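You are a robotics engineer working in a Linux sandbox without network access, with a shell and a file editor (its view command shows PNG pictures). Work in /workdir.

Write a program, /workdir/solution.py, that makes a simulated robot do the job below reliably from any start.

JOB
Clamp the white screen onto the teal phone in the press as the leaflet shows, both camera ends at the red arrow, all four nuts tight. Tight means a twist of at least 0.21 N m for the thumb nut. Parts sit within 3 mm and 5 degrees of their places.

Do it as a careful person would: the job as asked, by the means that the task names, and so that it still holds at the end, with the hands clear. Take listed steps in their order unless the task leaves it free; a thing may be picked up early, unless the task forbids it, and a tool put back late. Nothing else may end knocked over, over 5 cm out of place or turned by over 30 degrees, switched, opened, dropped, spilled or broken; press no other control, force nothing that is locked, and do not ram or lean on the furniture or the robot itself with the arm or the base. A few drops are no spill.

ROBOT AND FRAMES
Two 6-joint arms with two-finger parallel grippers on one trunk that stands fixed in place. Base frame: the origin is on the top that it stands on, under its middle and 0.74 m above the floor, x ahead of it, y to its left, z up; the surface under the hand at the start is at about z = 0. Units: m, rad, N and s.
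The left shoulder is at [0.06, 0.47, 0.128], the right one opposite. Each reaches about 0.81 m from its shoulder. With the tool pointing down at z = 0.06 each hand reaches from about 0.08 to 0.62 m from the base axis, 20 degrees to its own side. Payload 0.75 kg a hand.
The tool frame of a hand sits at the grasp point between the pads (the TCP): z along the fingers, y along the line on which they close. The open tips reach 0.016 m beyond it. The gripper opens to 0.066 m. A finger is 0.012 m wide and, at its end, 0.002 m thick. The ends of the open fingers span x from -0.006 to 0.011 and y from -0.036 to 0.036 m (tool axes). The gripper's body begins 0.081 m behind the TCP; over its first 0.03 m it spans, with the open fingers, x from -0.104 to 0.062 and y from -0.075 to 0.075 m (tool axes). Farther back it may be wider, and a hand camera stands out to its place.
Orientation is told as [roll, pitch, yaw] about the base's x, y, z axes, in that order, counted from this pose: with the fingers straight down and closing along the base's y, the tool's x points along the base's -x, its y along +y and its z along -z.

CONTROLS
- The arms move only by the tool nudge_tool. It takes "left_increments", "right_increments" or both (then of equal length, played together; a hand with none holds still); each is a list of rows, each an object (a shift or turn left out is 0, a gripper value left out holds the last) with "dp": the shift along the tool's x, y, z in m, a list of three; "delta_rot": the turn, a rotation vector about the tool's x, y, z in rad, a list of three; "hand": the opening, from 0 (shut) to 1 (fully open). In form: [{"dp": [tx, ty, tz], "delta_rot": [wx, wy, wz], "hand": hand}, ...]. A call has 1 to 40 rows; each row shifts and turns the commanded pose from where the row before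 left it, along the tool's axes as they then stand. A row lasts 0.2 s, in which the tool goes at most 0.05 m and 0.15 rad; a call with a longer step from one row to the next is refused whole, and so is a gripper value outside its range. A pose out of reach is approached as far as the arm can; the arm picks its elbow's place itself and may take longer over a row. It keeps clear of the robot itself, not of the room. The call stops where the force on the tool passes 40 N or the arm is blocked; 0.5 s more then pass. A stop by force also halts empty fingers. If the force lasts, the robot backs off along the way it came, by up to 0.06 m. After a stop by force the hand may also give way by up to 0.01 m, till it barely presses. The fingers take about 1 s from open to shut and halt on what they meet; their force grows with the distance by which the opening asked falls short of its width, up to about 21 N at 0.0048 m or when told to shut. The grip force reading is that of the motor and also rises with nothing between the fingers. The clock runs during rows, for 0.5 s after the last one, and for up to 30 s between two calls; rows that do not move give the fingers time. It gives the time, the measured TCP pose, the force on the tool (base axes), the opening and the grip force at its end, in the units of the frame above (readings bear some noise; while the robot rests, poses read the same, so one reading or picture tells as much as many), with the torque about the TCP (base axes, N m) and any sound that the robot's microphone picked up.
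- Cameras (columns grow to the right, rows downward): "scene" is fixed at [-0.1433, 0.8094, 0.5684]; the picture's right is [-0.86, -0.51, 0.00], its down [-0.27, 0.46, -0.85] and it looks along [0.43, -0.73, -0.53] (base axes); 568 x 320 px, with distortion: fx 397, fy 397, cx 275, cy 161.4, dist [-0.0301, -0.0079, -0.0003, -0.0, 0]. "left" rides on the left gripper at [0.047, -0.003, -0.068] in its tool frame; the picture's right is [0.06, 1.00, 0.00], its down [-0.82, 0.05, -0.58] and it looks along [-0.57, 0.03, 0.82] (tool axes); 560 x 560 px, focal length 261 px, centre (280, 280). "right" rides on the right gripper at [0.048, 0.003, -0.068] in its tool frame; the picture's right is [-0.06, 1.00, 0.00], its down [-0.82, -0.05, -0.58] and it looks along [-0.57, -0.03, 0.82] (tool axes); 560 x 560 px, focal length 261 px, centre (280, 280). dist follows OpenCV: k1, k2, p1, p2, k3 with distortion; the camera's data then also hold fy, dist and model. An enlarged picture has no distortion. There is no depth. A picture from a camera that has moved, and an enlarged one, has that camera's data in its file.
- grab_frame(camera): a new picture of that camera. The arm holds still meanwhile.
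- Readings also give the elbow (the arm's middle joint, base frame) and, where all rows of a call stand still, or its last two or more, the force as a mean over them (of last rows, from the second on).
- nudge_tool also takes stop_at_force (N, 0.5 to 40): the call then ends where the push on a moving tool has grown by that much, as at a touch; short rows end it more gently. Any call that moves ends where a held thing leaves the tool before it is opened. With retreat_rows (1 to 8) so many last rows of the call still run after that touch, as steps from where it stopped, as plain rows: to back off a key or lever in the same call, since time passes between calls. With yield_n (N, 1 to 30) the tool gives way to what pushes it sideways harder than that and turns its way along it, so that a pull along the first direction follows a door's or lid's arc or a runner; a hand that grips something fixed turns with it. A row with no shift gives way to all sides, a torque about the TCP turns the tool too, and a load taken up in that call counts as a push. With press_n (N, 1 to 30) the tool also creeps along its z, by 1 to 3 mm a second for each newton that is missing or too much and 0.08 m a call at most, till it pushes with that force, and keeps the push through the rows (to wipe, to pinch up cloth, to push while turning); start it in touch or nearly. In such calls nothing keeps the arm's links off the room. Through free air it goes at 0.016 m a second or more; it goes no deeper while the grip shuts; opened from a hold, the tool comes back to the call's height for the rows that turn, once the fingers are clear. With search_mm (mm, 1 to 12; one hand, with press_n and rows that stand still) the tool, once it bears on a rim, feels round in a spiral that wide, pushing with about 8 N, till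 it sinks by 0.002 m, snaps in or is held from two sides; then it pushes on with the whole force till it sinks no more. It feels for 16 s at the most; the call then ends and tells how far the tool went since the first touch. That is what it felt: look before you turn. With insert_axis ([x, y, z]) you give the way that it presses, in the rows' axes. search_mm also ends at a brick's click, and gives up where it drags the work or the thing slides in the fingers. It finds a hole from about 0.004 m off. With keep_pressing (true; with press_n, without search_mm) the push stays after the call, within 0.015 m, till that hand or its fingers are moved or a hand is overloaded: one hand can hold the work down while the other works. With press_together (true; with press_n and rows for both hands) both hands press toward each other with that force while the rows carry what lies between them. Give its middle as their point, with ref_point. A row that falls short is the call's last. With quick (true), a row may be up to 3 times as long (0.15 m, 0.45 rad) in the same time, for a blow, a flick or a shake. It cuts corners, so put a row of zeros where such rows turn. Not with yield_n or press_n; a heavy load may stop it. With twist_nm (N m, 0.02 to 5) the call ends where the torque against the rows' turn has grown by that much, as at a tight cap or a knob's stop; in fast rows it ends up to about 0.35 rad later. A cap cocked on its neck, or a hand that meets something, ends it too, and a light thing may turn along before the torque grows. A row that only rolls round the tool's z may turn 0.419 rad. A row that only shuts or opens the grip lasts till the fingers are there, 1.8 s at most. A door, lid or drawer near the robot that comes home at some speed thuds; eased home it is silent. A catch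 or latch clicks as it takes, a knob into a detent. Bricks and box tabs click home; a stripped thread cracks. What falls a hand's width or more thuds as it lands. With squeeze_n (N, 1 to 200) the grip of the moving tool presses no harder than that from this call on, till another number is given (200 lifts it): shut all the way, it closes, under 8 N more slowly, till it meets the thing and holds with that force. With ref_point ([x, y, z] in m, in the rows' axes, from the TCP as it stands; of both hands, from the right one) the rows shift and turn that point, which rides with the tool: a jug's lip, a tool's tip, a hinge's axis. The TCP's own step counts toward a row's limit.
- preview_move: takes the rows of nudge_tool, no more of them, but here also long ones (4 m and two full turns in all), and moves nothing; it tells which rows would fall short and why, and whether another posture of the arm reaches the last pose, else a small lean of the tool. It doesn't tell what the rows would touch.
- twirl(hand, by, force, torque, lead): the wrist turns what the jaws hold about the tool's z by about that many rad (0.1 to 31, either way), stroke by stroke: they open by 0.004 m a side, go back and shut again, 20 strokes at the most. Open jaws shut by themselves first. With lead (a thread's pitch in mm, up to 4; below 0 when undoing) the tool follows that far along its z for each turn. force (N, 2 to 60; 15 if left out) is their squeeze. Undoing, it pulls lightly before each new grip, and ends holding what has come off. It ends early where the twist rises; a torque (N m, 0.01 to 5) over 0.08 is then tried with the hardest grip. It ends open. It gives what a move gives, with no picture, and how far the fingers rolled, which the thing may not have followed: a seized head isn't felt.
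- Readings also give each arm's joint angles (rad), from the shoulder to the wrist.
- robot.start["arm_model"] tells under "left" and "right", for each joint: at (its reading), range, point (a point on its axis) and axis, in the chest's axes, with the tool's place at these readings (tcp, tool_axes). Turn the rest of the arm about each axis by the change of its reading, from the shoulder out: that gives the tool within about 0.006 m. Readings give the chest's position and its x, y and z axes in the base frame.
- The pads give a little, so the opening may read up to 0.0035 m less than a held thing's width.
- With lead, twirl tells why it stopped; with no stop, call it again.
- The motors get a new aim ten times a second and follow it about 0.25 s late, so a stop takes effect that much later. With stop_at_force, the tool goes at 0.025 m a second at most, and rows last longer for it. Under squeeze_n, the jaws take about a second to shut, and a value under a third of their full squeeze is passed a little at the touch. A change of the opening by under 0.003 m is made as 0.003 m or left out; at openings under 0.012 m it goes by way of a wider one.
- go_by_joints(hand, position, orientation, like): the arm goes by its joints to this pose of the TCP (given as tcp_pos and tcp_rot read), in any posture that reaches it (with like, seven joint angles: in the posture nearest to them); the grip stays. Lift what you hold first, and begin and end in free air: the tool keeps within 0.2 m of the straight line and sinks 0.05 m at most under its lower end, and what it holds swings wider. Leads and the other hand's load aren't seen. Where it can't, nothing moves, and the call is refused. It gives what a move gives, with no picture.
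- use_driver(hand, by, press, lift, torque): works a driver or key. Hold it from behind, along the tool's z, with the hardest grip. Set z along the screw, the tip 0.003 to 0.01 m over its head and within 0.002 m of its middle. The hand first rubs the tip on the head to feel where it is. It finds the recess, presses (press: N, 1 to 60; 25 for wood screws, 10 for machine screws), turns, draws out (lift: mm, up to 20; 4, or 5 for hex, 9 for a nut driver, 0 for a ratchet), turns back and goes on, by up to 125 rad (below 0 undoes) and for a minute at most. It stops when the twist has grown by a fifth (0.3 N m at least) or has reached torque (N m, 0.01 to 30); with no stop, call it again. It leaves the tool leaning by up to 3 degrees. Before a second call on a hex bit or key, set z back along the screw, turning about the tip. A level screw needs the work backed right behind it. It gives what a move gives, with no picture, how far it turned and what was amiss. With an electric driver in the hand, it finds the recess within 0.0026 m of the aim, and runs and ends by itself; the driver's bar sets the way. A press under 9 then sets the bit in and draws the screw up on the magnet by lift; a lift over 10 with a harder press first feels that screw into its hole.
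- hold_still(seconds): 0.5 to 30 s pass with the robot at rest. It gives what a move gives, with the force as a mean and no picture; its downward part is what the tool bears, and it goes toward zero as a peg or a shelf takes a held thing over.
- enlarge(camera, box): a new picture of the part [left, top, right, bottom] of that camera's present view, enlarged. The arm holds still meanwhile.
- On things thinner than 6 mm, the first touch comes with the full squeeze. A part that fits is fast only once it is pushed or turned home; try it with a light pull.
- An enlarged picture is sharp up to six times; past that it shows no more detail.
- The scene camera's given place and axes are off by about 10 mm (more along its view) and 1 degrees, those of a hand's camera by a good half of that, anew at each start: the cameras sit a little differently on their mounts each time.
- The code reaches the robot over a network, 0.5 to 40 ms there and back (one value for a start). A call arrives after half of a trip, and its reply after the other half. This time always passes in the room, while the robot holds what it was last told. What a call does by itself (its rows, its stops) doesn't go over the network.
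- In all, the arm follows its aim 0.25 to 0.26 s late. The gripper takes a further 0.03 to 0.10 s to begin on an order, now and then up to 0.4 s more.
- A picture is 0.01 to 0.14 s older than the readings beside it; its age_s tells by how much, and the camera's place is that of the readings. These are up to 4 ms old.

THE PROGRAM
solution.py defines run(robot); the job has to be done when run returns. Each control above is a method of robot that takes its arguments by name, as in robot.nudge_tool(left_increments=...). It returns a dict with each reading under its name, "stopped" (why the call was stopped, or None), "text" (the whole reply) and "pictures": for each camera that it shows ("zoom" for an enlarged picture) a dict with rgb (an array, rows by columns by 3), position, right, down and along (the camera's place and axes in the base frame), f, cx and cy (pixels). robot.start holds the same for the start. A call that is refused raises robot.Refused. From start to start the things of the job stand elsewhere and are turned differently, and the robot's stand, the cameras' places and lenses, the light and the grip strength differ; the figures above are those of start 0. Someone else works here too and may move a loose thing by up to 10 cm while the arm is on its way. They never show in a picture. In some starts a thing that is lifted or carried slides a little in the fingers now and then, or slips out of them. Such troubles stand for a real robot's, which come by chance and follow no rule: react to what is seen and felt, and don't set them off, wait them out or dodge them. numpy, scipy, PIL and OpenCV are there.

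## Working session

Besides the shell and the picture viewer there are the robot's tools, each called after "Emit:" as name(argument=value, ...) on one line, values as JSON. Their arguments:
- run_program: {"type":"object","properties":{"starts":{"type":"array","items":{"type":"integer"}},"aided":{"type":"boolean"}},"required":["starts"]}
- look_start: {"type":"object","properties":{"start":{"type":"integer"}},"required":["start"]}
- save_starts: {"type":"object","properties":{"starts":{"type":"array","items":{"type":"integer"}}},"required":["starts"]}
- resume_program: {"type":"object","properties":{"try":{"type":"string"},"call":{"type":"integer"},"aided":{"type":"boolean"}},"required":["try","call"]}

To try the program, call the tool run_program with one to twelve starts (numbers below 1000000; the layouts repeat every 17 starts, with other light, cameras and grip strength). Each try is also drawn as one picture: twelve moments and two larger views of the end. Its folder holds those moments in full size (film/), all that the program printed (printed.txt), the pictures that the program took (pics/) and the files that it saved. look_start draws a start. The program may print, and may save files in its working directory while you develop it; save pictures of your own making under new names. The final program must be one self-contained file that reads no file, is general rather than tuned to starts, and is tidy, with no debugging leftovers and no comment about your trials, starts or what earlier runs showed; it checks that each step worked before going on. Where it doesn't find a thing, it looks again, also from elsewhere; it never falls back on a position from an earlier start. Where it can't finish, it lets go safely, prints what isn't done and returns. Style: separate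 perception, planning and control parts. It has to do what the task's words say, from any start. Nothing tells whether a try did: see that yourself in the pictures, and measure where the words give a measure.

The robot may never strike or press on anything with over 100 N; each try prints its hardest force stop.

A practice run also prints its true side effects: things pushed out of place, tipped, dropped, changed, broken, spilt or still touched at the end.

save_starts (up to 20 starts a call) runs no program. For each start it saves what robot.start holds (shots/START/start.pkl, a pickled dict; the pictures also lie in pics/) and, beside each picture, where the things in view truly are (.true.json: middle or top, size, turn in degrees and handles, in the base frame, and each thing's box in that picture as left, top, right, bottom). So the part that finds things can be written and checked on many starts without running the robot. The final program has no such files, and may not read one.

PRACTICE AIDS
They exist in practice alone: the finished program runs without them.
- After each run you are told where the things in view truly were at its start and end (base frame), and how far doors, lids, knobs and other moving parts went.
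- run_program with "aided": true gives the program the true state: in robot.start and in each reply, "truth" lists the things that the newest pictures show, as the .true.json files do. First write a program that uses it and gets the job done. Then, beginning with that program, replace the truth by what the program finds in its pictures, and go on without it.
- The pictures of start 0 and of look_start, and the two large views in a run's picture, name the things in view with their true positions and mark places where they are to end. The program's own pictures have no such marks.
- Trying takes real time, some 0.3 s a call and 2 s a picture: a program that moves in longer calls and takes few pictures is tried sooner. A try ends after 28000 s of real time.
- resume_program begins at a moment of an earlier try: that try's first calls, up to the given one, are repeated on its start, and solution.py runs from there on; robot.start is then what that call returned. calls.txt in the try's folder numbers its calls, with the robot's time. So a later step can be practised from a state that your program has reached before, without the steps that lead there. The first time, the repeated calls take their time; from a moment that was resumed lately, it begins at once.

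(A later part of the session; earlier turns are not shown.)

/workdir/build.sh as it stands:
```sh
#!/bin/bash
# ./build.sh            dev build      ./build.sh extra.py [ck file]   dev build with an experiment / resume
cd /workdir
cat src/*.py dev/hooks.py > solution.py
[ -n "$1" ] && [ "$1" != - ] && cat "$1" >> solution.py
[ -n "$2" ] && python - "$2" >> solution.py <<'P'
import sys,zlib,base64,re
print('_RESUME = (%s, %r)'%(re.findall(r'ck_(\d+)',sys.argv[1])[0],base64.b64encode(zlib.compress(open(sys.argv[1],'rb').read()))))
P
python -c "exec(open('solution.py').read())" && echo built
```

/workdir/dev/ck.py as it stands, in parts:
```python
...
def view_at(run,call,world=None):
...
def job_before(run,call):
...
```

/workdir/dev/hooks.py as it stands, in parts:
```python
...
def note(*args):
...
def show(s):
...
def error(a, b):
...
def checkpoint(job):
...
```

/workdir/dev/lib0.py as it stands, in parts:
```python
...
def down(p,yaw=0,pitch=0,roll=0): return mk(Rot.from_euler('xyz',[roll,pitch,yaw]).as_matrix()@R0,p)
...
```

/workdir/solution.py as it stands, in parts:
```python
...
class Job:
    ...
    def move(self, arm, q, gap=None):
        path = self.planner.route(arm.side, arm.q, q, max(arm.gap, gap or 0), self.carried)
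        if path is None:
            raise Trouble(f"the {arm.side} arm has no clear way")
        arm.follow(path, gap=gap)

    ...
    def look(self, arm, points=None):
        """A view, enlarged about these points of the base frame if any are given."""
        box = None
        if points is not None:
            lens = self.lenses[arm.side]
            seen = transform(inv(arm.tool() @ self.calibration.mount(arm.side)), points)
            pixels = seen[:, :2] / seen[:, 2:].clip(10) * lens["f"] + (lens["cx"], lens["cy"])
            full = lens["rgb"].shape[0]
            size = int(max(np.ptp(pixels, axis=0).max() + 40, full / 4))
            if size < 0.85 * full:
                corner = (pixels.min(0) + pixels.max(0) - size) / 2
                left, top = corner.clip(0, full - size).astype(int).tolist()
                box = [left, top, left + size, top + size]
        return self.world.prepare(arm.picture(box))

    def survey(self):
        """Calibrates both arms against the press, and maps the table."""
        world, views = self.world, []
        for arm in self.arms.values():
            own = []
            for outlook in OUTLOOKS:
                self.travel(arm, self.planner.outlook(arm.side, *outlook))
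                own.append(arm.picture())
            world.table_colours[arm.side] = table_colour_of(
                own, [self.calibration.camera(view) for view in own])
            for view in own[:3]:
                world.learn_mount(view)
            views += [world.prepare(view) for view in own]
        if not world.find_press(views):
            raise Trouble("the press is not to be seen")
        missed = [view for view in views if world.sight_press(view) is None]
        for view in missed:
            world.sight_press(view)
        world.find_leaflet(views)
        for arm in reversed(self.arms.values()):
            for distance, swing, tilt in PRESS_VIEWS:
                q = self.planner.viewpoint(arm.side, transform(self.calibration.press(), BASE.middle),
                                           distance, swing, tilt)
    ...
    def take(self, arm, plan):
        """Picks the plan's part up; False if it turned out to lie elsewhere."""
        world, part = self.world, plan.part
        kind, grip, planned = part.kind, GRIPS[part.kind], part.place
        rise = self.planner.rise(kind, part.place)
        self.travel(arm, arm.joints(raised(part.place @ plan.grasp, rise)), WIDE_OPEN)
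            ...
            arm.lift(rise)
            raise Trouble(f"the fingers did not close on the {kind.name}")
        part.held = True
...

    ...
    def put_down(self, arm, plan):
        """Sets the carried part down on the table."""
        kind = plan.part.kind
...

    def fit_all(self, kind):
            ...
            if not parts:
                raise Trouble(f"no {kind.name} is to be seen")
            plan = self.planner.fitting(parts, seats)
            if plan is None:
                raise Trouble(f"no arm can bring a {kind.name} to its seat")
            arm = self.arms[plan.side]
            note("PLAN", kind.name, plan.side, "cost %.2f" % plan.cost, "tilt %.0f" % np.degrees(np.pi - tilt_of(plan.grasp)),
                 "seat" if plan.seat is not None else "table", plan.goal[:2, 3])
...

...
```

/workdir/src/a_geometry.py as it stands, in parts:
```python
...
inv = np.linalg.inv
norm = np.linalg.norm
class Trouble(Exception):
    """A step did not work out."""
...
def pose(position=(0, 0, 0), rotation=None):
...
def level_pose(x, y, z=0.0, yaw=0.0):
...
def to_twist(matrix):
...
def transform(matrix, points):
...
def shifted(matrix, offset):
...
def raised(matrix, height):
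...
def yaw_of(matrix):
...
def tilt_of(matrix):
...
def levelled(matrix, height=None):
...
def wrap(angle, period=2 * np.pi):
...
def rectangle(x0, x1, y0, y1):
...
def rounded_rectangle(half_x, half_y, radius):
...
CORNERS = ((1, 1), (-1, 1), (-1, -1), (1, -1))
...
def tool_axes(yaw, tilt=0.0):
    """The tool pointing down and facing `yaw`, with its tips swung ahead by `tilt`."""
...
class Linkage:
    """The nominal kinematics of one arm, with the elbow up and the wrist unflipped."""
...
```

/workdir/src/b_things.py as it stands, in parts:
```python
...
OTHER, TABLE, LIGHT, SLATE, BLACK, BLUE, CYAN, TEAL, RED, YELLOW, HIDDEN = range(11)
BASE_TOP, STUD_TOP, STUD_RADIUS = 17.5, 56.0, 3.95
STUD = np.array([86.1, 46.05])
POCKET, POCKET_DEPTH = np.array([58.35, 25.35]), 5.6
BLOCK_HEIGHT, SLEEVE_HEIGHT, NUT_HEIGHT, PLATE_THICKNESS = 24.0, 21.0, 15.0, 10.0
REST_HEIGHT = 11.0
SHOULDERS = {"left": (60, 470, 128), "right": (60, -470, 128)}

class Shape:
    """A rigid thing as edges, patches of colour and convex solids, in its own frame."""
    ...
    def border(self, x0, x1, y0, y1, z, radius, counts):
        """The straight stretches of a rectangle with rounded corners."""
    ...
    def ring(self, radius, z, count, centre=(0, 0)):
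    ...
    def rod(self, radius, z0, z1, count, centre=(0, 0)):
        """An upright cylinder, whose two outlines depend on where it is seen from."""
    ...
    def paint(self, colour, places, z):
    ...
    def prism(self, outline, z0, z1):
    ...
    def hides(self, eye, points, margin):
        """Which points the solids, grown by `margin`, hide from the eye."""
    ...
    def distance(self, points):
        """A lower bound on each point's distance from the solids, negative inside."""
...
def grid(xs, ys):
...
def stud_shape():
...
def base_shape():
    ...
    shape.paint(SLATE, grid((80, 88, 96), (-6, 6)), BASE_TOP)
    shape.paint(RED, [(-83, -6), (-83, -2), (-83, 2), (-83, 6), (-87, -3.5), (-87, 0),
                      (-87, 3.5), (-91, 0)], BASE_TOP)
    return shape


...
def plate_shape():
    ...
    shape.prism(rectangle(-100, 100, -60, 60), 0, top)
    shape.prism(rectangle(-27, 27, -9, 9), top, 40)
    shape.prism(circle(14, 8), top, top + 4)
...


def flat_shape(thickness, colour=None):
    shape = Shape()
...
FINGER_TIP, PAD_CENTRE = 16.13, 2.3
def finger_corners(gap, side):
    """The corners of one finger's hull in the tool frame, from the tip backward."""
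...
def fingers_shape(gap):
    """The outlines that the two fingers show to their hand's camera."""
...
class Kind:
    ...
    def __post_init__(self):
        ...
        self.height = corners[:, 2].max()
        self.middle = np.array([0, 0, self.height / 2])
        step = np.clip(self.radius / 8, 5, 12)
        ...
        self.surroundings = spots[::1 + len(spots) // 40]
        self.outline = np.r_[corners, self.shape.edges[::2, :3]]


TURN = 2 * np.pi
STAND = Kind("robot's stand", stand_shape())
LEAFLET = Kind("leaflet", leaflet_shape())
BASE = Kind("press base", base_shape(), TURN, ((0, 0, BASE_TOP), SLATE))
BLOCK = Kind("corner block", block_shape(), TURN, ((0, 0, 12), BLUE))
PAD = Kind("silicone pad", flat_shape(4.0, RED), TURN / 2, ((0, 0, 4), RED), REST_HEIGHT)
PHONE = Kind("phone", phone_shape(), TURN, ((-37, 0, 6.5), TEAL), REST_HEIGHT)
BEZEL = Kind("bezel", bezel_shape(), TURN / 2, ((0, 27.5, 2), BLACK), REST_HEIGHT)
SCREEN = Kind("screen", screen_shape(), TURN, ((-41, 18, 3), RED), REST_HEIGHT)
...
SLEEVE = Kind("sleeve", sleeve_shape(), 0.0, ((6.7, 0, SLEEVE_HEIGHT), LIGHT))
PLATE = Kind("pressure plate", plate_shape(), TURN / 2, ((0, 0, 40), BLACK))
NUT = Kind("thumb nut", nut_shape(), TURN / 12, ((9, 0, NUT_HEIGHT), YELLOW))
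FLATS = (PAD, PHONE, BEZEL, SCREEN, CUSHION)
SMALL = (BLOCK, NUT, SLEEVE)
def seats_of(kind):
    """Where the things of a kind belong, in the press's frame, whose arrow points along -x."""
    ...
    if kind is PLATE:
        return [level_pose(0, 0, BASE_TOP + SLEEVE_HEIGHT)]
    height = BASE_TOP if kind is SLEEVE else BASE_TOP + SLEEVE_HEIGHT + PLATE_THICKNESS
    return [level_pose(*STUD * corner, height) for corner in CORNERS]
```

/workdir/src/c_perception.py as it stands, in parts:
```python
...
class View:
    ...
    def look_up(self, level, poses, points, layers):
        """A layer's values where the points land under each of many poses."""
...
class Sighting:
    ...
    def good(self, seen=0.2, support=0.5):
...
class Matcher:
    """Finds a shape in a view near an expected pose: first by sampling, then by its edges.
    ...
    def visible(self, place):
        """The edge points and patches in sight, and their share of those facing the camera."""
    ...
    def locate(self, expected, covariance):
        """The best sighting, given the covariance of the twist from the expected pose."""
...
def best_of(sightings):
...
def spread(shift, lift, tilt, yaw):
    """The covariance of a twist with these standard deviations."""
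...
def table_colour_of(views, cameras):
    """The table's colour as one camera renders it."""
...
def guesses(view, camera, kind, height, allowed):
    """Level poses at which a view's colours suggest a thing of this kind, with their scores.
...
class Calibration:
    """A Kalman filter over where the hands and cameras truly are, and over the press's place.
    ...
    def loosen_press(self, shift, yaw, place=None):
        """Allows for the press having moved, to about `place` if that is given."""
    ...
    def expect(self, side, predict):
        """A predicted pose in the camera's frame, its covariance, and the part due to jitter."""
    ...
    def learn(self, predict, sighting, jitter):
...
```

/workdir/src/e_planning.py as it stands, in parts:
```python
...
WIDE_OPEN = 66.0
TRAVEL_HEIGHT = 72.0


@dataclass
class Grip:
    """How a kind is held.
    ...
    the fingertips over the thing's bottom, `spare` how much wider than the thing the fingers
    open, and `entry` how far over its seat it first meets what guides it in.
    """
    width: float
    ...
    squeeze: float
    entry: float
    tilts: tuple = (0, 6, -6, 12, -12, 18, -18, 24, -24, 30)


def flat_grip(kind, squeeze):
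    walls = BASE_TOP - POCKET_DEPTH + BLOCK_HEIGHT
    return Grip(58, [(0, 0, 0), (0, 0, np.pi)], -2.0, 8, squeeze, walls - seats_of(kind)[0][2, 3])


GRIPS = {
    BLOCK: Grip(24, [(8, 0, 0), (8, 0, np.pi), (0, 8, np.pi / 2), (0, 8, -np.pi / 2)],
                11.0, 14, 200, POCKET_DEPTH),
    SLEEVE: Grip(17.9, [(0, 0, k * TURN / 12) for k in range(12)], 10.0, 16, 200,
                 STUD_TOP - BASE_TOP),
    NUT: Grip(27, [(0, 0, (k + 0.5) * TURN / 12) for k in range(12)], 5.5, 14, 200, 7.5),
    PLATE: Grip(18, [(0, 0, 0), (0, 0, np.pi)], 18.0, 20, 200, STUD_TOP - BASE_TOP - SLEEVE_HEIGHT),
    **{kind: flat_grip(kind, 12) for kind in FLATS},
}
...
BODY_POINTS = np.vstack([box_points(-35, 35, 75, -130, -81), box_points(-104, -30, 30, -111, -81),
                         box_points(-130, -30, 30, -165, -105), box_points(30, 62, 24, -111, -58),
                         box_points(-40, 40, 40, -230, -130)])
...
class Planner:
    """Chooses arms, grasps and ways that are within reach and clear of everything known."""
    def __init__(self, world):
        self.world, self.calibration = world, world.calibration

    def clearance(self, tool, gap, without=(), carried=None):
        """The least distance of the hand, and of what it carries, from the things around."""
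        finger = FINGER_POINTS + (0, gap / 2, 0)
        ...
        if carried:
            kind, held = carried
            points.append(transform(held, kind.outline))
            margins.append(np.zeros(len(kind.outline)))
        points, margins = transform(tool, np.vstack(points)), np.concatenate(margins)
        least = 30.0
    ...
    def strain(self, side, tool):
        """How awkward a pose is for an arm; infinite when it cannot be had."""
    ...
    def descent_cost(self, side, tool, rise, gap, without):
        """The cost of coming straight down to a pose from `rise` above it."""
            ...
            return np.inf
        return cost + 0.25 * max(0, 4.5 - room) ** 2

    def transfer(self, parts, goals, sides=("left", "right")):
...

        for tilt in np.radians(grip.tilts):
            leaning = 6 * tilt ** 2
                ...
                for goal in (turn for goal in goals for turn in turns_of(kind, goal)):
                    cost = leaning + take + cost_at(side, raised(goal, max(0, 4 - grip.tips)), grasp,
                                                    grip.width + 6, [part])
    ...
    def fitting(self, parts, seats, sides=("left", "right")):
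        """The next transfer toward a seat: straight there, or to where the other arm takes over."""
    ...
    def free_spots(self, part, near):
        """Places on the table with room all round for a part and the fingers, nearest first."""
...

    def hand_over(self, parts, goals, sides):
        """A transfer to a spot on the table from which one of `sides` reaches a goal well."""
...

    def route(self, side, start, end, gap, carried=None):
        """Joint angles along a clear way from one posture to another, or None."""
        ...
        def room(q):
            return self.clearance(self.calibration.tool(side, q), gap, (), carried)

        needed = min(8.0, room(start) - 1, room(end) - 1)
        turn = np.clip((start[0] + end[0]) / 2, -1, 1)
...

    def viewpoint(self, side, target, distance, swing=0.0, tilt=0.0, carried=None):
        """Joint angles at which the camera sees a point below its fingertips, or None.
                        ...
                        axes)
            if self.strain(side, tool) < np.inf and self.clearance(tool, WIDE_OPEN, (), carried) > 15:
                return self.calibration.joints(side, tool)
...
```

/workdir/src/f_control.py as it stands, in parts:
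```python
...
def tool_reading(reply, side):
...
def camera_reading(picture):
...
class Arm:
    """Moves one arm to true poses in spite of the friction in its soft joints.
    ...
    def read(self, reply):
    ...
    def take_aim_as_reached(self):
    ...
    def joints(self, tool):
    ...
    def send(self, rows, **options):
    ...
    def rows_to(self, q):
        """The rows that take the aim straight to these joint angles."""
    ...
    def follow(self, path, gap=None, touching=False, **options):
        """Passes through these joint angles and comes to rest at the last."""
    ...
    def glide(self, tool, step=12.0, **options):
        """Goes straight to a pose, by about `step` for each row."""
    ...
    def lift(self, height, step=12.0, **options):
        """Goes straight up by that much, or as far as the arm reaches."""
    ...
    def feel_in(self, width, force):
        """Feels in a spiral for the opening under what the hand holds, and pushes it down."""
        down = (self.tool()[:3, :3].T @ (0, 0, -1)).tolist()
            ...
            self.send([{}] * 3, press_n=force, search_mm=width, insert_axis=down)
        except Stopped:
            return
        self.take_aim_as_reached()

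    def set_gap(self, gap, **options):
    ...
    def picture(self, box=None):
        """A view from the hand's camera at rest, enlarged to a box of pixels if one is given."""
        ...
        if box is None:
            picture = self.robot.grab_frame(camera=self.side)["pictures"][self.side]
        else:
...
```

View /workdir/tmp/a.png

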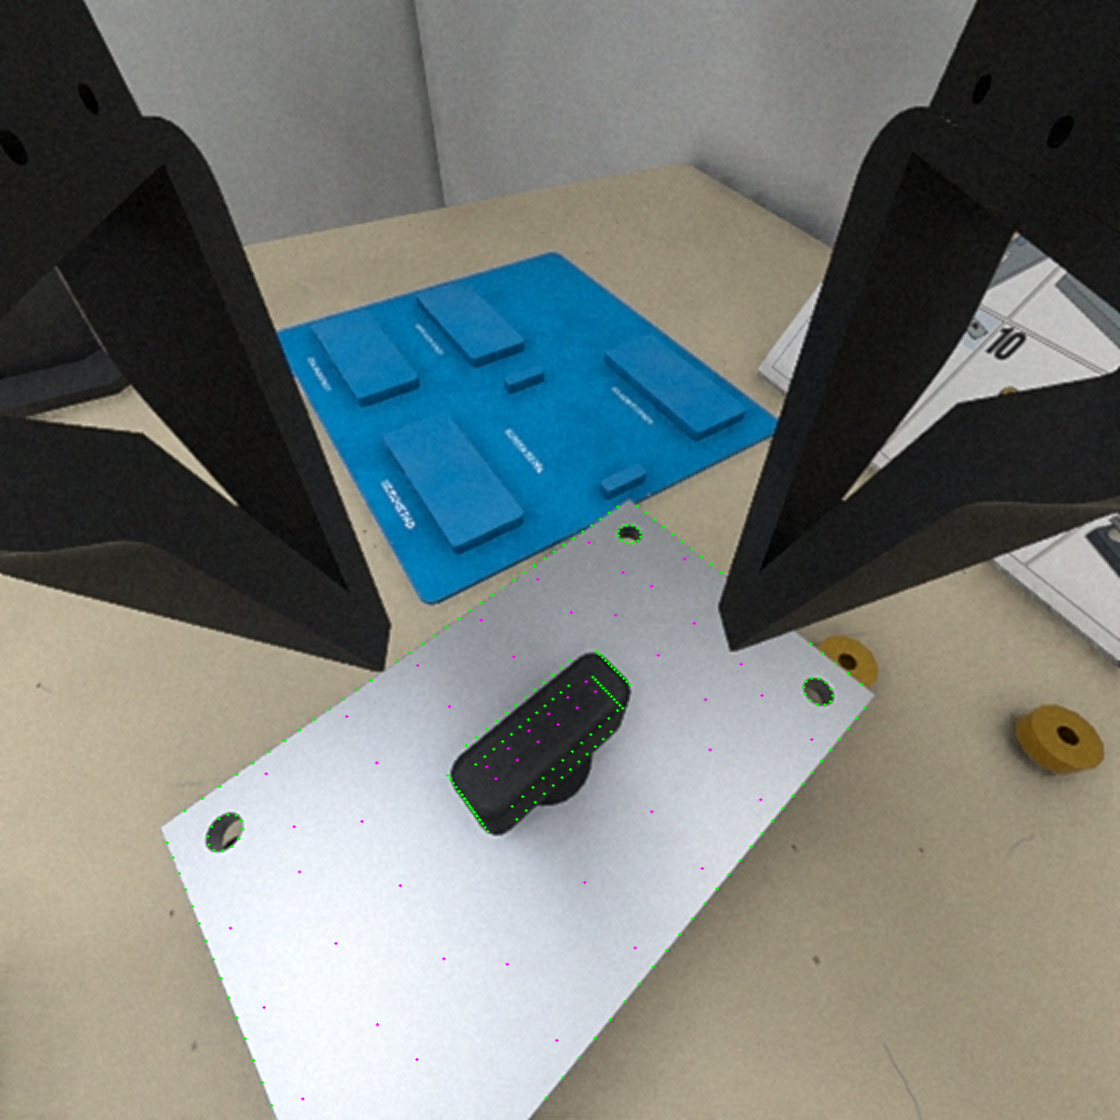

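```bash
cd /workdir
python - <<'P'
import re
def sub(p,a,b,n=1):
    s=open(p).read();assert a in s,(p,a);open(p,'w').write(s.replace(a,b) if n==0 else s.replace(a,b,n))
p='src/b_things.py'
sub(p,"24.0, 21.0, 15.0, 10.0","24.0, 21.0, 15.0, 8.0")
sub(p,"rectangle(-27, 27, -9, 9), top, 40","rectangle(-28, 28, -10, 10), top, 40")
sub(p,"""REST_HEIGHT = 11.0
""","""PLATE_SEAT, REST_HEIGHT = 39.0, 11.0
ARROW = np.array([(-83, -6), (-83, -2), (-83, 2), (-83, 6), (-87, -3.5), (-87, 0), (-87, 3.5),
                  (-91, 0)])
""")
sub(p,"""    shape.paint(RED, [(-83, -6), (-83, -2), (-83, 2), (-83, 6), (-87, -3.5), (-87, 0),
                      (-87, 3.5), (-91, 0)], BASE_TOP)
""","""    shape.paint(RED, ARROW, BASE_TOP)
""")
sub(p,"""        return [level_pose(0, 0, BASE_TOP + SLEEVE_HEIGHT)]
    height = BASE_TOP if kind is SLEEVE else BASE_TOP + SLEEVE_HEIGHT + PLATE_THICKNESS
""","""        return [level_pose(0, 0, PLATE_SEAT)]
    height = BASE_TOP if kind is SLEEVE else PLATE_SEAT + PLATE_THICKNESS
""")
sub(p,"""def flat_shape(""","""def closed_press_shape():
    \"\"\"What is to be seen of the press once its plate is on.\"\"\"
    shape = Shape()
    top = PLATE_SEAT + PLATE_THICKNESS
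    shape.border(-100, 100, -60, 60, top, 3, (30, 18))
    shape.border(-102, 102, -64, 64, BASE_TOP, 7, (30, 18))
    shape.prism(rectangle(-100, 100, -60, 60), PLATE_SEAT, top)
    shape.prism(rounded_rectangle(102, 64, 7), 0, BASE_TOP)
    for corner in CORNERS:
        shape.ring(3.0, STUD_TOP, 10, STUD * corner)
        shape.rod(STUD_RADIUS, top + 1, STUD_TOP - 2, 4, STUD * corner)
    shape.paint(LIGHT, grid(np.linspace(-60, 60, 6), (-54, -34, 34, 54)), top)
    return shape


def flat_shape(""")
sub(p,"""FLATS = (PAD""","""CLOSED_PRESS, STUD_END = closed_press_shape(), stud_shape()
FLATS = (PAD""")
P
cat > src/d_world.py <<'P'


@dataclass(eq=False)
class Part:
    """A thing of the job: loose at `place`, fitted at `seat` in the press's frame, or in the
    fingers at `hold` in the tool's frame."""
    kind: Kind
    place: np.ndarray
    seat: np.ndarray = None
    hold: np.ndarray = None


class World:
    """What the robot believes about the press and the parts, kept up from pictures."""

    def __init__(self, calibration):
        self.calibration = calibration
        self.table_colours = {}
        self.fixtures = [(STAND, np.eye(4))]
        self.parts = []
        self.has_press = False

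    def prepare(self, view):
        return view.prepare(self.table_colours[view.side], self.calibration.mount(view.side))

    def carried(self):
        return next((part for part in self.parts if part.hold is not None), None)

    def loose(self, kind):
        return [part for part in self.parts
                if part.seat is None and part.hold is None and part.kind is kind]

    def fitted(self, kind=None):
        return [part for part in self.parts if part.seat is not None and kind in (None, part.kind)]

    def free_seats(self, kind):
        return [seat for seat in seats_of(kind)
                if all(norm((part.seat - seat)[:2, 3]) > 20 for part in self.fitted(kind))]

    def place_of(self, part):
        return part.place if part.seat is None else self.calibration.press() @ part.seat

    def things(self, without=()):
        """The kind and pose of everything that stands on the table."""
        things = self.fixtures + [(part.kind, self.place_of(part)) for part in self.parts
                                  if part.hold is None and part not in without]
        if self.has_press and BASE not in without:
            things.append((BASE, self.calibration.press()))
        return things

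    def matcher(self, view, shape, without=()):
        """A matcher that knows what is in the way."""
        into, part = inv(self.calibration.camera(view)), self.carried()
        screens = [(kind.shape, into @ place) for kind, place in self.things(without)]
        if part:
            screens.append((part.kind.shape, inv(self.calibration.mount(view.side)) @ part.hold))
        return Matcher(view, shape, screens)

    def candidates(self, views, kind, height, without=()):
        """Guesses at a kind over several views, best first, clear of what is known to be there."""
        things = [(other.shape, inv(place)) for other, place in self.things(without)]
        found = []
        for view in views:
            camera = self.calibration.camera(view)

            def allowed(points):
                return ~np.any([shape.hides(transform(into, camera[:3, 3]),
                                            transform(into, points), 2.0)
                                for shape, into in things], axis=0)
            found += [(score - norm(place[:3, 3] - camera[:3, 3]) / 2000, place, view)
                      for score, place in guesses(view, camera, kind, height, allowed)]
        return [entry[1:] for entry in sorted(found, key=lambda entry: -entry[0])]

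    def learn_mount(self, view):
        """Learns where a camera sits on its hand from how it sees the fingers."""
        def predict(state):
            return inv(self.calibration.mount(view.side, state))
        view.prepare(self.table_colours[view.side])
        expected, covariance, _ = self.calibration.expect(view.side, predict)
        sighting = Matcher(view, fingers_shape(view.gap)).locate(expected, covariance)
        if sighting is not None and sighting.good():
            self.calibration.learn(predict, sighting, spread(0.1, 0.1, 0.002, 0.002))

    def _press_from(self, view):
        return lambda state: inv(self.calibration.camera(view, state)) @ self.calibration.press(state)

    def sight_press(self, view):
        """The press's pose as this view has it, or None; the calibration learns from it."""
        predict = self._press_from(view)
        expected, covariance, jitter = self.calibration.expect(view.side, predict)
        shape = CLOSED_PRESS if self.fitted(PLATE) else BASE.shape
        sighting = self.matcher(view, shape, [BASE]).locate(expected, 2 * covariance)
        if sighting is None or not sighting.good(0.1, 0.6):
            return None
        self.calibration.learn(predict, sighting, jitter)
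        return self.calibration.camera(view) @ sighting.place

    def find_press(self, views):
        """Looks for the bare press anywhere in these views."""
        for place, view in self.candidates(views, BASE, 0)[:8]:
            camera = self.calibration.camera(view)
            _, covariance, _ = self.calibration.expect(
                view.side, lambda state: inv(self.calibration.camera(view, state)) @ place)
            matcher = self.matcher(view, BASE.shape)
            sighting = best_of(matcher.locate(inv(camera) @ place @ level_pose(0, 0, 0, turn),
                                              0.3 * covariance + spread(6, 3, 0.01, 0.06))
                               for turn in (0, np.pi))
            if sighting and sighting.good(0.4, 0.6):
                self.calibration.loosen_press(100, 0.5, camera @ sighting.place)
                predict = self._press_from(view)
                self.calibration.learn(predict, sighting,
                                       self.calibration.expect(view.side, predict)[2])
                self.has_press = True
                return True
        return False

    def find_arrow(self, views):
        """Turns the press's frame so that -x is the end where these views show the red arrow."""
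        votes = 0.0
        for view, end in itertools.product(views, (1, -1)):
            place = inv(self.calibration.camera(view)) @ self.calibration.press()
            spots = np.c_[ARROW * end, np.full(len(ARROW), BASE_TOP)]
            votes += end * view.look_up(0, place[None], spots, [2 + RED])[0].mean()
        if votes < 0:
            self.calibration.loosen_press(0, 0, self.calibration.press() @ level_pose(0, 0, 0, np.pi))
        return abs(votes) > 1.5

    def find_leaflet(self, views):
        """Looks for the leaflet's board, which faces the robot and has to be kept clear of."""
        self.fixtures = self.fixtures[:1]
        shape = LEAFLET.shape
        poses = np.array([level_pose(x, y, 0, yaw) for x in range(400, 760, 10)
                          for y in range(-280, 290, 16) for yaw in np.arange(-0.6, 0.61, 0.06)])
        intos = [inv(self.calibration.camera(view)) for view in views]
        scores = sum(view.look_up(2, into @ poses, shape.patches, [2 + shape.colours])[0].mean(1)
                     for view, into in zip(views, intos))
        place, best = poses[scores.argmax()], 0.0
        for view in views:
            sighting = self.sight(view, LEAFLET, [place], spread(9, 3, 0.015, 0.04))
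            if sighting and sighting.seen * sighting.support > best:
                best = sighting.seen * sighting.support
                self.fixtures[1:] = [(LEAFLET, levelled(sighting.place, 0))]

    def sight(self, view, kind, places, covariance, without=()):
        """The best sighting of a thing near any of these poses, in the base frame, or None."""
        matcher, camera = self.matcher(view, kind.shape, without), self.calibration.camera(view)
        sighting = best_of(matcher.locate(inv(camera) @ place, covariance) for place in places)
        if sighting is None or not sighting.good(support=0.42):
            return None
        sighting.place = camera @ sighting.place
        return sighting

    def sight_loose(self, view, part):
        """Refines where a loose part lies; False if it is not there."""
        kind = part.kind
        sighting = self.sight(view, kind, lookalikes(kind, part.place),
                              spread(2, 1.5, 0.012, kind.spin(2)), [part])
        if sighting:
            part.place = settled(nearest_turn(kind, sighting.place, part.place))
        return sighting is not None

    def sight_held(self, view):
        """Measures how the carried part sits in the fingers; False if it is not to be seen."""
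        part, mount = self.carried(), self.calibration.mount(view.side)
        kind, matcher = part.kind, Matcher(view, part.kind.shape)
        sighting = None
        for covariance in (spread(1.5, 1.5, 0.025, kind.spin(2)), spread(4, 5, 0.12, kind.spin(4))):
            sighting = best_of([sighting, matcher.locate(inv(mount) @ part.hold, covariance)])
            if sighting and sighting.support > 0.85:
                break
        if sighting is None or sighting.seen < 0.2 or sighting.support < 0.5:
            return False
        part.hold = mount @ sighting.place
        return True

    def sight_stud(self, view, seat):
        """The press's pose, shifted to agree with how this view shows the stud under a seat."""
        camera, press = self.calibration.camera(view), self.calibration.press()
        stud = press @ level_pose(*seat[:2, 3])
        sighting = self.matcher(view, STUD_END, [BASE]).locate(inv(camera) @ stud,
                                                              spread(1.2, 0.4, 0.001, 0.001))
        if sighting is None or not sighting.good(0.3, 0.6):
            return None
        top = (0, 0, STUD_TOP)
        return shifted(press, transform(camera @ sighting.place, top) - transform(stud, top))

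    def in_plain_sight(self, view, part):
        into = inv(self.calibration.camera(view))
        return (norm((into @ part.place)[:3, 3]) < 330 and
                self.matcher(view, part.kind.shape, [part]).visible(into @ part.place)[2] > 0.9)

    def scan(self, views, kind):
        """Brings the loose things of a kind up to date from these views."""
        known, found = self.loose(kind), []
        for place, view in self.candidates(views, kind, kind.rest, known)[:30]:
            eye = self.calibration.camera(view)[:3, 3]
            sight_line = place[:3, 3] - eye
            if any(norm(np.cross(other[:3, 3] - eye, sight_line)) / norm(sight_line)
                   < kind.radius + 0.02 * norm(sight_line) for other in found):
                continue
            sighting = self.sight(view, kind, lookalikes(kind, place),
                                  spread(3, 2, 0.012, kind.spin(6, 0.25)), known)
            if sighting and sighting.seen > 0.5:
                place = levelled(sighting.place, kind.rest)
                if not any(overlaps(kind, other, place) for other in found):
                    found.append(place)
                if kind not in SMALL:
                    break
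        for part in known:
            same = [k for k, place in enumerate(found) if overlaps(kind, part.place, place)]
            plain = [view for view in views if self.in_plain_sight(view, part)]
            if same:
                part.place = nearest_turn(kind, found.pop(same[0]), part.place)
            elif found and kind not in SMALL or plain and not self.sight_loose(plain[0], part):
                self.parts.remove(part)
        self.parts += [Part(kind, place) for place in found]


def overlaps(kind, place, other):
    return norm((place - other)[:2, 3]) < min(kind.radius + 6, 40)


def settled(place):
    """A pose made level, unless it clearly leans."""
    return levelled(place) if tilt_of(place) < 0.05 else place


def lookalikes(kind, place):
    """A pose, and those turns of it that differ only in detail."""
    count = {BLOCK: 4, PHONE: 2, SCREEN: 2}.get(kind, 1)
    return [place @ level_pose(0, 0, 0, k * TURN / count) for k in range(count)]


def nearest_turn(kind, place, like):
    """Of the poses in which a thing looks as at `place`, the one turned most like `like`."""
    turn = wrap(yaw_of(inv(place) @ like))
    return place @ level_pose(0, 0, 0, turn - wrap(turn, kind.period) if kind.period else turn)
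P
python - <<'P'
def sub(p,a,b,n=1):
    s=open(p).read();assert a in s,(p,a);open(p,'w').write(s.replace(a,b) if n==0 else s.replace(a,b,n))
sub('src/b_things.py',"""        self.outline = np.r_[corners, self.shape.edges[::2, :3]]
""","""        self.outline = np.r_[corners, self.shape.edges[::2, :3]]

    def spin(self, shift, most=0.12):
        \"\"\"The turn about its own axis that moves its rim by `shift`, if that can be seen.\"\"\"
        return min(most, shift / self.radius) if self.period else 0.0
""")
p='src/e_planning.py'
sub(p,'''    open, and `entry` how far over its seat it first meets what guides it in.
    """''','''    open, and `entry` how far over its seat it first meets what guides it in. `pushes` are the
    places on its top where a fingertip can push it home.
    """''')
sub(p,"""    entry: float
    tilts: tuple = (0, 6, -6, 12, -12, 18, -18, 24, -24, 30)
""","""    entry: float
    pushes: np.ndarray
""")
sub(p,"""def flat_grip(kind, squeeze):
    walls = BASE_TOP - POCKET_DEPTH + BLOCK_HEIGHT
    return Grip(58, [(0, 0, 0), (0, 0, np.pi)], -2.0, 8, squeeze, walls - seats_of(kind)[0][2, 3])
""","""def flat_grip(kind):
    walls = BASE_TOP - POCKET_DEPTH + BLOCK_HEIGHT
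    pushes = [(60, 0), (-60, 0), (0, 27), (0, -27)] if kind is BEZEL else grid((-42, 42), (-18, 18))
    return Grip(58, [(0, 0, 0), (0, 0, np.pi)], -5.0, 8, 12, walls - seats_of(kind)[0][2, 3],
                np.array(pushes))
""")
sub(p,"11.0, 14, 200, POCKET_DEPTH),","11.0, 14, 200, POCKET_DEPTH, np.array([(9, 9), (9, -8), (-8, 9)])),")
sub(p,"""                 STUD_TOP - BASE_TOP),""","""                 STUD_TOP - BASE_TOP, np.zeros((1, 2))),""")
sub(p,"5.5, 14, 200, 7.5),","5.5, 14, 200,\n              STUD_TOP - PLATE_SEAT - PLATE_THICKNESS, np.zeros((1, 2))),")
sub(p,"""    PLATE: Grip(18, [(0, 0, 0), (0, 0, np.pi)], 18.0, 20, 200, STUD_TOP - BASE_TOP - SLEEVE_HEIGHT),
    **{kind: flat_grip(kind, 12) for kind in FLATS},""","""    PLATE: Grip(20.5, [(0, 0, 0), (0, 0, np.pi)], 16.0, 20, 200, STUD_TOP - PLATE_SEAT,
                grid((-62, 62), (-42, 42))),
    **{kind: flat_grip(kind) for kind in FLATS},""")
sub(p,"""TRAVEL_HEIGHT = 72.0
""","""TRAVEL_HEIGHT = 72.0
TILTS = np.radians([0, 6, -6, 12, -12, 18, -18, 24, -24, 30, -30])
""")
sub(p,"""        self.world, self.calibration = world, world.calibration

    def clearance(self, tool, gap, without=(), carried=None):""","""        self.world, self.calibration = world, world.calibration
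        self.failures = []

    def clearance(self, tool, gap, without=(), carried=None):""")
sub(p,"""            kind, held = carried
            points.append(transform(held, kind.outline))
            margins.append(np.zeros(len(kind.outline)))
""","""            points.append(transform(carried.hold, carried.kind.outline))
            margins.append(np.zeros(len(carried.kind.outline)))
""")
sub(p,"""        return cost + 0.25 * max(0, 4.5 - room) ** 2
""","""        from_stand = STAND.shape.distance(transform(tool, BODY_POINTS)).min()
        repeats = sum(side == other and norm(to_twist(inv(tool) @ failed) * (1, 1, 1, 100, 100, 100)) < 15
                      for other, failed in self.failures)
        return cost + 0.25 * max(0, 4.5 - room) ** 2 + max(0, 35 - from_stand) / 10 + 1.5 * repeats

    def push(self, point, without):
        \"\"\"The arm and tool pose that best set the shut fingertips on a point, or None.\"\"\"
        options = []
        for side, tilt, k in itertools.product(SHOULDERS, TILTS[:7], range(8)):
            axes = tool_axes(k * TURN / 8, tilt)
            tool = pose(point - axes @ (PAD_CENTRE, 0, FINGER_TIP), axes)
            options.append((self.descent_cost(side, tool, 45, 0, without) + 10 * tilt ** 2, side, tool))
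        cost, side, tool = min(options, key=lambda option: option[0])
        return (side, tool) if cost < np.inf else None
""")
sub(p,"for tilt in np.radians(grip.tilts):","for tilt in TILTS:")
sub(p,"raised(goal, max(0, 4 - grip.tips))","raised(goal, max(0, 1 - grip.tips))")
sub(p,"""    def route(self, side, start, end, gap, carried=None):""","""    def route(self, side, start, end, gap):""")
sub(p,"""gap, (), carried)

        needed""","""gap, (), self.world.carried())

        needed""")
sub(p,"swing=0.0, tilt=0.0, carried=None):","swing=0.0, tilt=0.0):")
sub(p,"self.clearance(tool, WIDE_OPEN, (), carried) > 15","self.clearance(tool, WIDE_OPEN) > 15")
p='src/f_control.py'
sub(p,'''        """Feels in a spiral for the opening under what the hand holds, and pushes it down."""''','''        """Feels in a spiral for the opening under what the hand holds; True if it sank in."""''')
sub(p,"""        except Stopped:
            return
        self.take_aim_as_reached()
""","""        except Stopped as stop:
            return "sank" in str(stop)
        self.take_aim_as_reached()
        return False

    def relax(self):
        \"\"\"Takes the strain out of the joints, so that the hand stops leaning on what it holds.\"\"\"
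        self.send(self.rows_to(self.q) + [{}])
""")
P
grep -h "ODD" runs/017_start*/out.txt | cut -c1-420 | head -5
cat > src/g_job.py <<'P'


# ======================================================================================
# The job
# ======================================================================================

OUTLOOKS = ((15, 360, 250, -5), (50, 380, 250, 0), (78, 330, 250, -10), (70, 160, 220, -20),
            (10, 160, 220, -20))
PARKED = (-5, 250, 220, 0)
PRESS_VIEWS = ((230, 0.0, 0.0), (210, 1.3, 0.0), (210, 2.4, 0.1), (250, 0.0, 0.4),
               (210, -1.3, 0.0), (210, -2.4, 0.1), (190, 0.5, 0.2))


class Job:
    def __init__(self, robot):
        start = robot.start
        self.lenses = {side: start["pictures"][side] for side in SHOULDERS}
        self.calibration = Calibration(
            {side: Linkage(shoulder) for side, shoulder in SHOULDERS.items()},
            {side: inv(tool_reading(start, side)) @ camera_reading(lens)
             for side, lens in self.lenses.items()})
        self.world = World(self.calibration)
        self.planner = Planner(self.world)
        self.arms = {side: Arm(robot, side, self.calibration) for side in SHOULDERS}
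        self.parked = set()
        self.arm = self.arms["left"]

    # ---- Getting about and looking ----------------------------------------------------

    def use(self, side):
        """Makes this arm the working one, and takes the other out of its way."""
        for other in self.arms:
            if other != side:
                self.park(other)
        self.arm = self.arms[side]
        self.parked.discard(side)
        return self.arm

    def park(self, side):
        if side not in self.parked:
            self.arm = self.arms[side]
            self.travel(self.planner.outlook(side, *PARKED))
            self.parked.add(side)

    def travel(self, q, gap=None):
        arm = self.arm
        path = self.planner.route(arm.side, arm.q, q, max(arm.gap, gap or 0))
        if path is None:
            raise Trouble(f"the {arm.side} arm has no clear way")
        arm.follow(path, gap=gap)

    def look(self, points=None):
        """A view, enlarged about these points of the base frame if any are given."""
        arm, box = self.arm, None
        if points is not None:
            lens = self.lenses[arm.side]
            seen = transform(inv(arm.tool() @ self.calibration.mount(arm.side)), points)
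            pixels = seen[:, :2] / seen[:, 2:].clip(10) * lens["f"] + (lens["cx"], lens["cy"])
            full = lens["rgb"].shape[0]
            size = int(max(np.ptp(pixels, axis=0).max() + 40, full / 4))
            if size < 0.85 * full:
                corner = (pixels.min(0) + pixels.max(0) - size) / 2
                left, top = corner.clip(0, full - size).astype(int).tolist()
                box = [left, top, left + size, top + size]
        return self.world.prepare(arm.picture(box))

    def views_of(self, target, viewpoints=PRESS_VIEWS):
        """Takes the working arm round a point, and yields a view from each side."""
        for viewpoint in viewpoints:
            q = self.planner.viewpoint(self.arm.side, target, *viewpoint)
            if q is not None:
                self.travel(q, WIDE_OPEN)
                yield self.look()

    def views_of_press(self):
        return self.views_of(transform(self.calibration.press(), BASE.middle))

    def survey(self):
        """Calibrates both arms against the press, and maps the table."""
        world, views = self.world, []
        for side in self.arms:
            arm, own = self.use(side), []
            for outlook in OUTLOOKS:
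                self.travel(self.planner.outlook(side, *outlook))
                own.append(arm.picture())
            world.table_colours[side] = table_colour_of(
                own, [self.calibration.camera(view) for view in own])
            for view in own[:3]:
                world.learn_mount(view)
            views += [world.prepare(view) for view in own]
        if not world.find_press(views):
            raise Trouble("the press is not to be seen")
        for view in [view for view in views if world.sight_press(view) is None]:
            world.sight_press(view)
        world.find_arrow(views)
        world.find_leaflet(views)
        for side in reversed(self.arms):
            self.use(side)
            for view in self.views_of_press():
                world.sight_press(view)
                views.append(view)
        if not world.find_arrow(views):
            raise Trouble("the press's red arrow is not to be seen")
        world.find_leaflet(views)
        for kind in (PLATE, *FLATS, *SMALL):
            world.scan(views, kind)

    def search(self, kind, near):
        """Looks all over the table for a thing of this kind, beginning near a point."""
        spots = np.r_[[near], grid((60, 220, 380, 540), range(-560, 561, 160))]
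        for spot in spots[np.argsort(norm(spots - near, axis=1))]:
            self.use("left" if spot[1] > 0 else "right")
            for view in self.views_of(np.r_[spot, 0], PRESS_VIEWS[:1]):
                for other in {kind, *SMALL}:
                    self.world.scan([view], other)
            if self.world.loose(kind):
                return
        raise Trouble(f"no {kind.name} is to be seen")

    # ---- Taking and putting -----------------------------------------------------------

    def take(self, plan):
        """Picks the plan's part up; False if it turned out to lie elsewhere."""
        arm, world, part = self.arm, self.world, plan.part
        kind, grip, planned = part.kind, GRIPS[part.kind], part.place
        rise = self.planner.rise(kind, part.place)
        self.travel(arm.joints(raised(part.place @ plan.grasp, rise)), WIDE_OPEN)
        view = self.look()
        for other in {kind, *SMALL}:
            world.scan([view], other)
        change = to_twist(inv(planned) @ part.place)
        if part not in world.parts or norm(change[:2]) > 12 or abs(change[5]) > 0.3:
            return False
        if self.planner.clearance(part.place @ plan.grasp, grip.width + grip.spare, [part]) < 0:
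            return False
        ready = min(kind.height - grip.tips + 10, rise)
        arm.glide(raised(part.place @ plan.grasp, ready))
        before = part.place
        if not world.sight_loose(self.look(transform(part.place, kind.outline)), part):
            world.parts.remove(part)
            arm.lift(rise - ready + 10)
            return False
        if abs(yaw_of(inv(before) @ part.place)) > 0.3:
            arm.lift(rise - ready + 10)
            return False
        target = part.place @ plan.grasp
        arm.set_gap(grip.width + grip.spare)
        if norm((arm.tool() - target)[:2, 3]) > 2.0:
            arm.glide(raised(target, ready - 5))
        arm.glide(target, 6.0)
        note("take", kind.name, "at", part.place[:3, 3], "err", error(arm.tool(), target))
        hold = inv(arm.tool()) @ part.place
        arm.set_gap(0, squeeze_n=grip.squeeze)
        if not self.grips(kind):
            raise Trouble(f"the fingers did not close on the {kind.name}")
        hold[1, 3] = inv(plan.grasp)[1, 3]
        part.hold = hold
        arm.lift(rise)
        self.check_hold()
        return True

    def grips(self, kind):
        return -5 < self.arm.gap - GRIPS[kind].width < 2.5

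    def check_hold(self):
        """Measures how the carried part sits in the fingers."""
        part = self.world.carried()
        before = part.hold
        around = transform(self.arm.tool() @ part.hold, part.kind.outline)
        if not self.grips(part.kind) or not any(self.world.sight_held(self.look(points))
                                                for points in (around, None)):
            raise Trouble(f"the {part.kind.name} is not as it should be in the fingers")
        note("hold", error(part.hold, before), "gap", self.arm.gap, "SLID" if norm((part.hold - before)[:3, 3]) > 2 else "")

    def release(self):
        part = self.world.carried()
        self.arm.relax()
        self.arm.set_gap(GRIPS[part.kind].width + 7)
        part.hold = None

    def put_down(self, goal):
        """Sets the carried part down on the table."""
        arm, part = self.arm, self.world.carried()
        rise = self.planner.rise(part.kind, goal)
        self.travel(arm.joints(raised(goal @ inv(part.hold), rise)))
        self.check_hold()
        target = goal @ inv(part.hold)
        arm.glide(raised(target, 12))
        arm.glide(raised(target, -1), 4.0, touching=True)
        part.place = levelled(arm.tool() @ part.hold, 0)
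        self.release()
        arm.lift(rise)

    # ---- Fitting ----------------------------------------------------------------------

    def press_from_here(self):
        press = self.world.sight_press(self.look())
        note("press", press is not None and error(press, self.calibration.press()))
        return self.calibration.press() if press is None else press

    def press_from_beside(self, seat):
        """The press's pose, seen with the carried plate held out to one side of it."""
        arm, part = self.arm, self.world.carried()
        for offset in (95, -95, 120, -120):
            tool = self.calibration.press() @ shifted(seat, (0, offset, 36)) @ inv(part.hold)
            if (self.planner.strain(arm.side, tool) < 1
                    and self.planner.clearance(tool, arm.gap, (), part) > 10):
                self.travel(arm.joints(tool))
                press = self.world.sight_press(self.look())
                note("beside", offset, press is not None and error(press, self.calibration.press()))
                if press is not None:
                    return press
        return self.calibration.press()

    def line_up(self, seat):
        """Brings the carried part close over its seat; returns the tool's pose with it seated."""
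        arm, part = self.arm, self.world.carried()
        kind, grip = part.kind, GRIPS[part.kind]
        press = self.press_from_beside(seat) if kind is PLATE else self.calibration.press()
        self.travel(arm.joints(raised(press @ seat @ inv(part.hold), self.planner.rise(kind, seat))))
        self.check_hold()
        if kind is not PLATE:
            press = self.press_from_here()
        arm.glide(raised(press @ seat @ inv(part.hold), max(grip.entry, -grip.tips) + 11))
        if kind is not PLATE:
            press = self.press_from_here()
        if kind is NUT:
            seen = self.world.sight_stud(self.look(transform(press @ seat, kind.outline)), seat)
            note("stud", seen is not None and error(seen, press))
            press = press if seen is None else seen
        self.check_hold()
        target = press @ seat @ inv(part.hold)
        room = self.planner.clearance(raised(target, max(0, 1 - grip.tips)), arm.gap)
        note("ready", error(arm.tool(), target), "room", room)
        if room < -1.5:
            raise Trouble(f"as the {kind.name} is held, the fingers do not fit into the press")
        arm.glide(raised(target, max(grip.entry, -grip.tips) + 4), 4.0)
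        note("above", error(arm.tool(), target))
        return target

    def lay_in(self, seat):
        """Lowers a flat part between the blocks until the fingertips meet what lies under it."""
        arm, part = self.arm, self.world.carried()
        target = self.line_up(seat)
        tips = transform(target, finger_corners(arm.gap, 1))[:, 2].min()
        arm.glide(raised(target, max(transform(self.calibration.press(), seat[:3, 3])[2] - tips, 0) + 0.5),
                  4.0, touching=True)
        note("down", error(arm.tool(), target))

    def slide_in(self, seat):
        """Lowers a block into its pocket, or a sleeve or the plate onto the studs."""
        arm, kind = self.arm, self.world.carried().kind
        entry = GRIPS[kind].entry

        def height():
            return (arm.tool() - target)[2, 3]
        for _ in range(3):
            target = self.line_up(seat)
            arm.glide(raised(target, entry - 9), 3.0, touching=True)
            note("try", error(arm.tool(), target))
            if height() < entry - 2.5 or arm.feel_in(3, 6):
                note("in", error(arm.tool(), target))
                if height() > 1.5:
                    arm.glide(raised(target, -1), 4.0, touching=True)
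                note("down", error(arm.tool(), target))
                return
            arm.lift(entry + 14 - height())
        raise Trouble(f"the {kind.name} does not go into its seat")

    def fit(self, seat):
        """Puts the carried part into its seat, and sees to it that it lies there."""
        part = self.world.carried()
        (self.lay_in if part.kind in FLATS else self.slide_in)(seat)
        self.release()
        part.seat = seat
        self.calibration.loosen_press(0.5, 0.004)
        self.arm.lift(self.planner.rise(part.kind, seat))
        self.settle(part)

    def inspect(self, part):
        """A fitted part's pose in the frame of its seat, or None if it is not about there."""
        world, kind = self.world, part.kind
        here = [] if kind is PLATE else [self.look()]
        for view in itertools.islice(itertools.chain(here, self.views_of_press()), 4):
            press = self.calibration.press() if kind is PLATE else world.sight_press(view)
            if press is None:
                self.calibration.loosen_press(3, 0.03)
                continue
            seat = press @ part.seat
            sighting = world.sight(view, kind, [seat], spread(1, 1, 0.015, kind.spin(1)), [part])
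            if sighting is None or sighting.support < 0.85:
                heights = np.linspace(0, GRIPS[kind].entry, 3)
                sighting = best_of([sighting, world.sight(
                    view, kind, [raised(seat, height) for height in heights],
                    spread(2.5, 2.5, min(0.15, 5 / kind.radius), kind.spin(3)), [part])])
            note("RESULT", kind.name, show(sighting), sighting and error(sighting.place, seat))
            if sighting:
                return inv(seat) @ sighting.place
        return None

    def settle(self, part):
        """Pushes a fitted part home where it stands proud; one that is out of its seat is loose."""
        kind, grip = part.kind, GRIPS[part.kind]
        spots = np.c_[grip.pushes, np.full(len(grip.pushes), kind.top)]
        for pushes in range(4):
            offset = self.inspect(part)
            if offset is None:
                self.world.parts.remove(part)
                raise Trouble(f"the {kind.name} is not to be seen in its seat")
            place = self.world.place_of(part) @ offset
            proud = (transform(offset, spots) - spots)[:, 2]
            astray = norm(offset[:2, 3]) > 2.8 or kind.period and abs(yaw_of(offset)) > 0.08
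            if not astray and proud.max() < (7 if kind is SLEEVE else 2.2):
                return
            if astray or pushes == 3 or kind is SLEEVE or kind is PLATE and proud.min() > grip.entry - 4:
                break
            self.push(transform(place, spots[proud.argmax()]), proud.max(), part)
        part.place, part.seat = settled(place), None
        raise Trouble(f"the {kind.name} is not in its seat")

    def push(self, point, depth, part):
        """Pushes a point of a part down with the shut fingertips."""
        choice = self.planner.push(point, [part])
        if choice is None:
            return
        arm, tool = self.use(choice[0]), choice[1]
        note("PUSH", point, depth)
        self.travel(arm.joints(raised(tool, 45)), 0)
        arm.glide(raised(tool, 5))
        arm.glide(raised(tool, -depth - (14 if part.kind is PLATE else 6)), 3.0, touching=True)
        note("pushed", error(arm.tool(), tool))
        arm.glide(raised(tool, 45))

    # ---- The order of work ------------------------------------------------------------

    def recover(self):
        """After a trouble, gets the working hand empty and clear."""
        arm, part = self.arm, self.world.carried()
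        if part and arm.gap > 3:
            arm.lift(max(TRAVEL_HEIGHT + 25 - (arm.tool() @ part.hold)[2, 3], 5))
            goal = self.planner.resting_place(arm.side, part, arm.tool())
            if goal is not None:
                return self.put_down(goal)
        if part:
            self.world.parts.remove(part)
        arm.set_gap(arm.gap + 8)
        arm.lift(max(130 - arm.tool()[2, 3], 10))

    def fit_all(self, kind):
        near = self.calibration.press()[:2, 3]
        for _ in range(8 + 4 * len(seats_of(kind))):
            seats = self.world.free_seats(kind)
            if not seats:
                return
            if not self.world.loose(kind):
                self.search(kind, near)
            plan = self.planner.fitting(self.world.loose(kind), seats)
            if plan is None:
                raise Trouble(f"no arm can bring a {kind.name} to its seat")
            note("PLAN", kind.name, plan.side, "cost %.2f" % plan.cost, "tilt %.0f" % np.degrees(np.pi - tilt_of(plan.grasp)), "seat" if plan.seat is not None else "table", plan.goal[:2, 3])
            tool = plan.part.place @ plan.grasp
            try:
                self.use(plan.side)
                if self.take(plan):
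                    self.put_down(plan.goal) if plan.seat is None else self.fit(plan.seat)
                    checkpoint(self)
                near = tool[:2, 3]
            except Trouble as trouble:
                note("TROUBLE", trouble)
                near = self.arm.tool()[:2, 3]
                self.planner.failures.append((plan.side, tool))
                self.recover()
        raise Trouble(f"the {kind.name} could not be fitted")

    def work(self):
        if not self.world.has_press:
            self.survey()
            checkpoint(self)
        for kind in (BLOCK, *FLATS, SLEEVE, PLATE):
            self.fit_all(kind)


def run(robot):
    Job(robot).work()
P
python - <<'P'
def sub(p,a,b,n=1):
    s=open(p).read();assert a in s,(p,a);open(p,'w').write(s.replace(a,b) if n==0 else s.replace(a,b,n))
sub('src/b_things.py',"""        self.middle = np""","""        self.top = PLATE_THICKNESS if self.name == "pressure plate" else self.height
        self.middle = np""")
sub('src/e_planning.py',"""    def hand_over(self""","""    def resting_place(self, side, part, tool):
        \"\"\"A free place on the table where an arm can set down the part that it holds, or None.\"\"\"
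        yaw = yaw_of(tool @ part.hold)
        for spot in self.free_spots(part, 0.7 * tool[:2, 3] + 0.3 * np.array(SHOULDERS[side][:2]))[:60:3]:
            goal = level_pose(*spot, 0, yaw)
            if self.descent_cost(side, goal @ inv(part.hold), TRAVEL_HEIGHT, WIDE_OPEN, ()) < 1:
                return goal
        return None

    def hand_over(self""")
P
./build.sh
```

```text
[152 248s] ODD nudge_tool stopped in row 3 (right hand): it sank and bears again, or is held from two sides; the commanded pose is now the measured one ['stopped in row 3 (right hand): it sank and bears again, or is held from two sides; the commanded pose is now the measured one']
[179 284s] ODD nudge_tool stopped in row 3 (right hand): it sank and bears again, or is held from two sides; the commanded pose is now the measured one ['stopped in row 3 (right hand): it sank and bears again, or is held from two sides; the commanded pose is now the measured one']
[120 188s] ODD nudge_tool stopped in row 3 (right hand): it sank and bears again, or is held from two sides; the commanded pose is now the measured one ['stopped in row 3 (right hand): it sank and bears again, or is held from two sides; the commanded pose is now the measured one']
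[154 235s] ODD nudge_tool None ["right hand out of reach, approached as far as the arm can: row 1 (row 1: the arm would meet the robot's body; short by 0.016 m and 0.035 rad)"]
built
```

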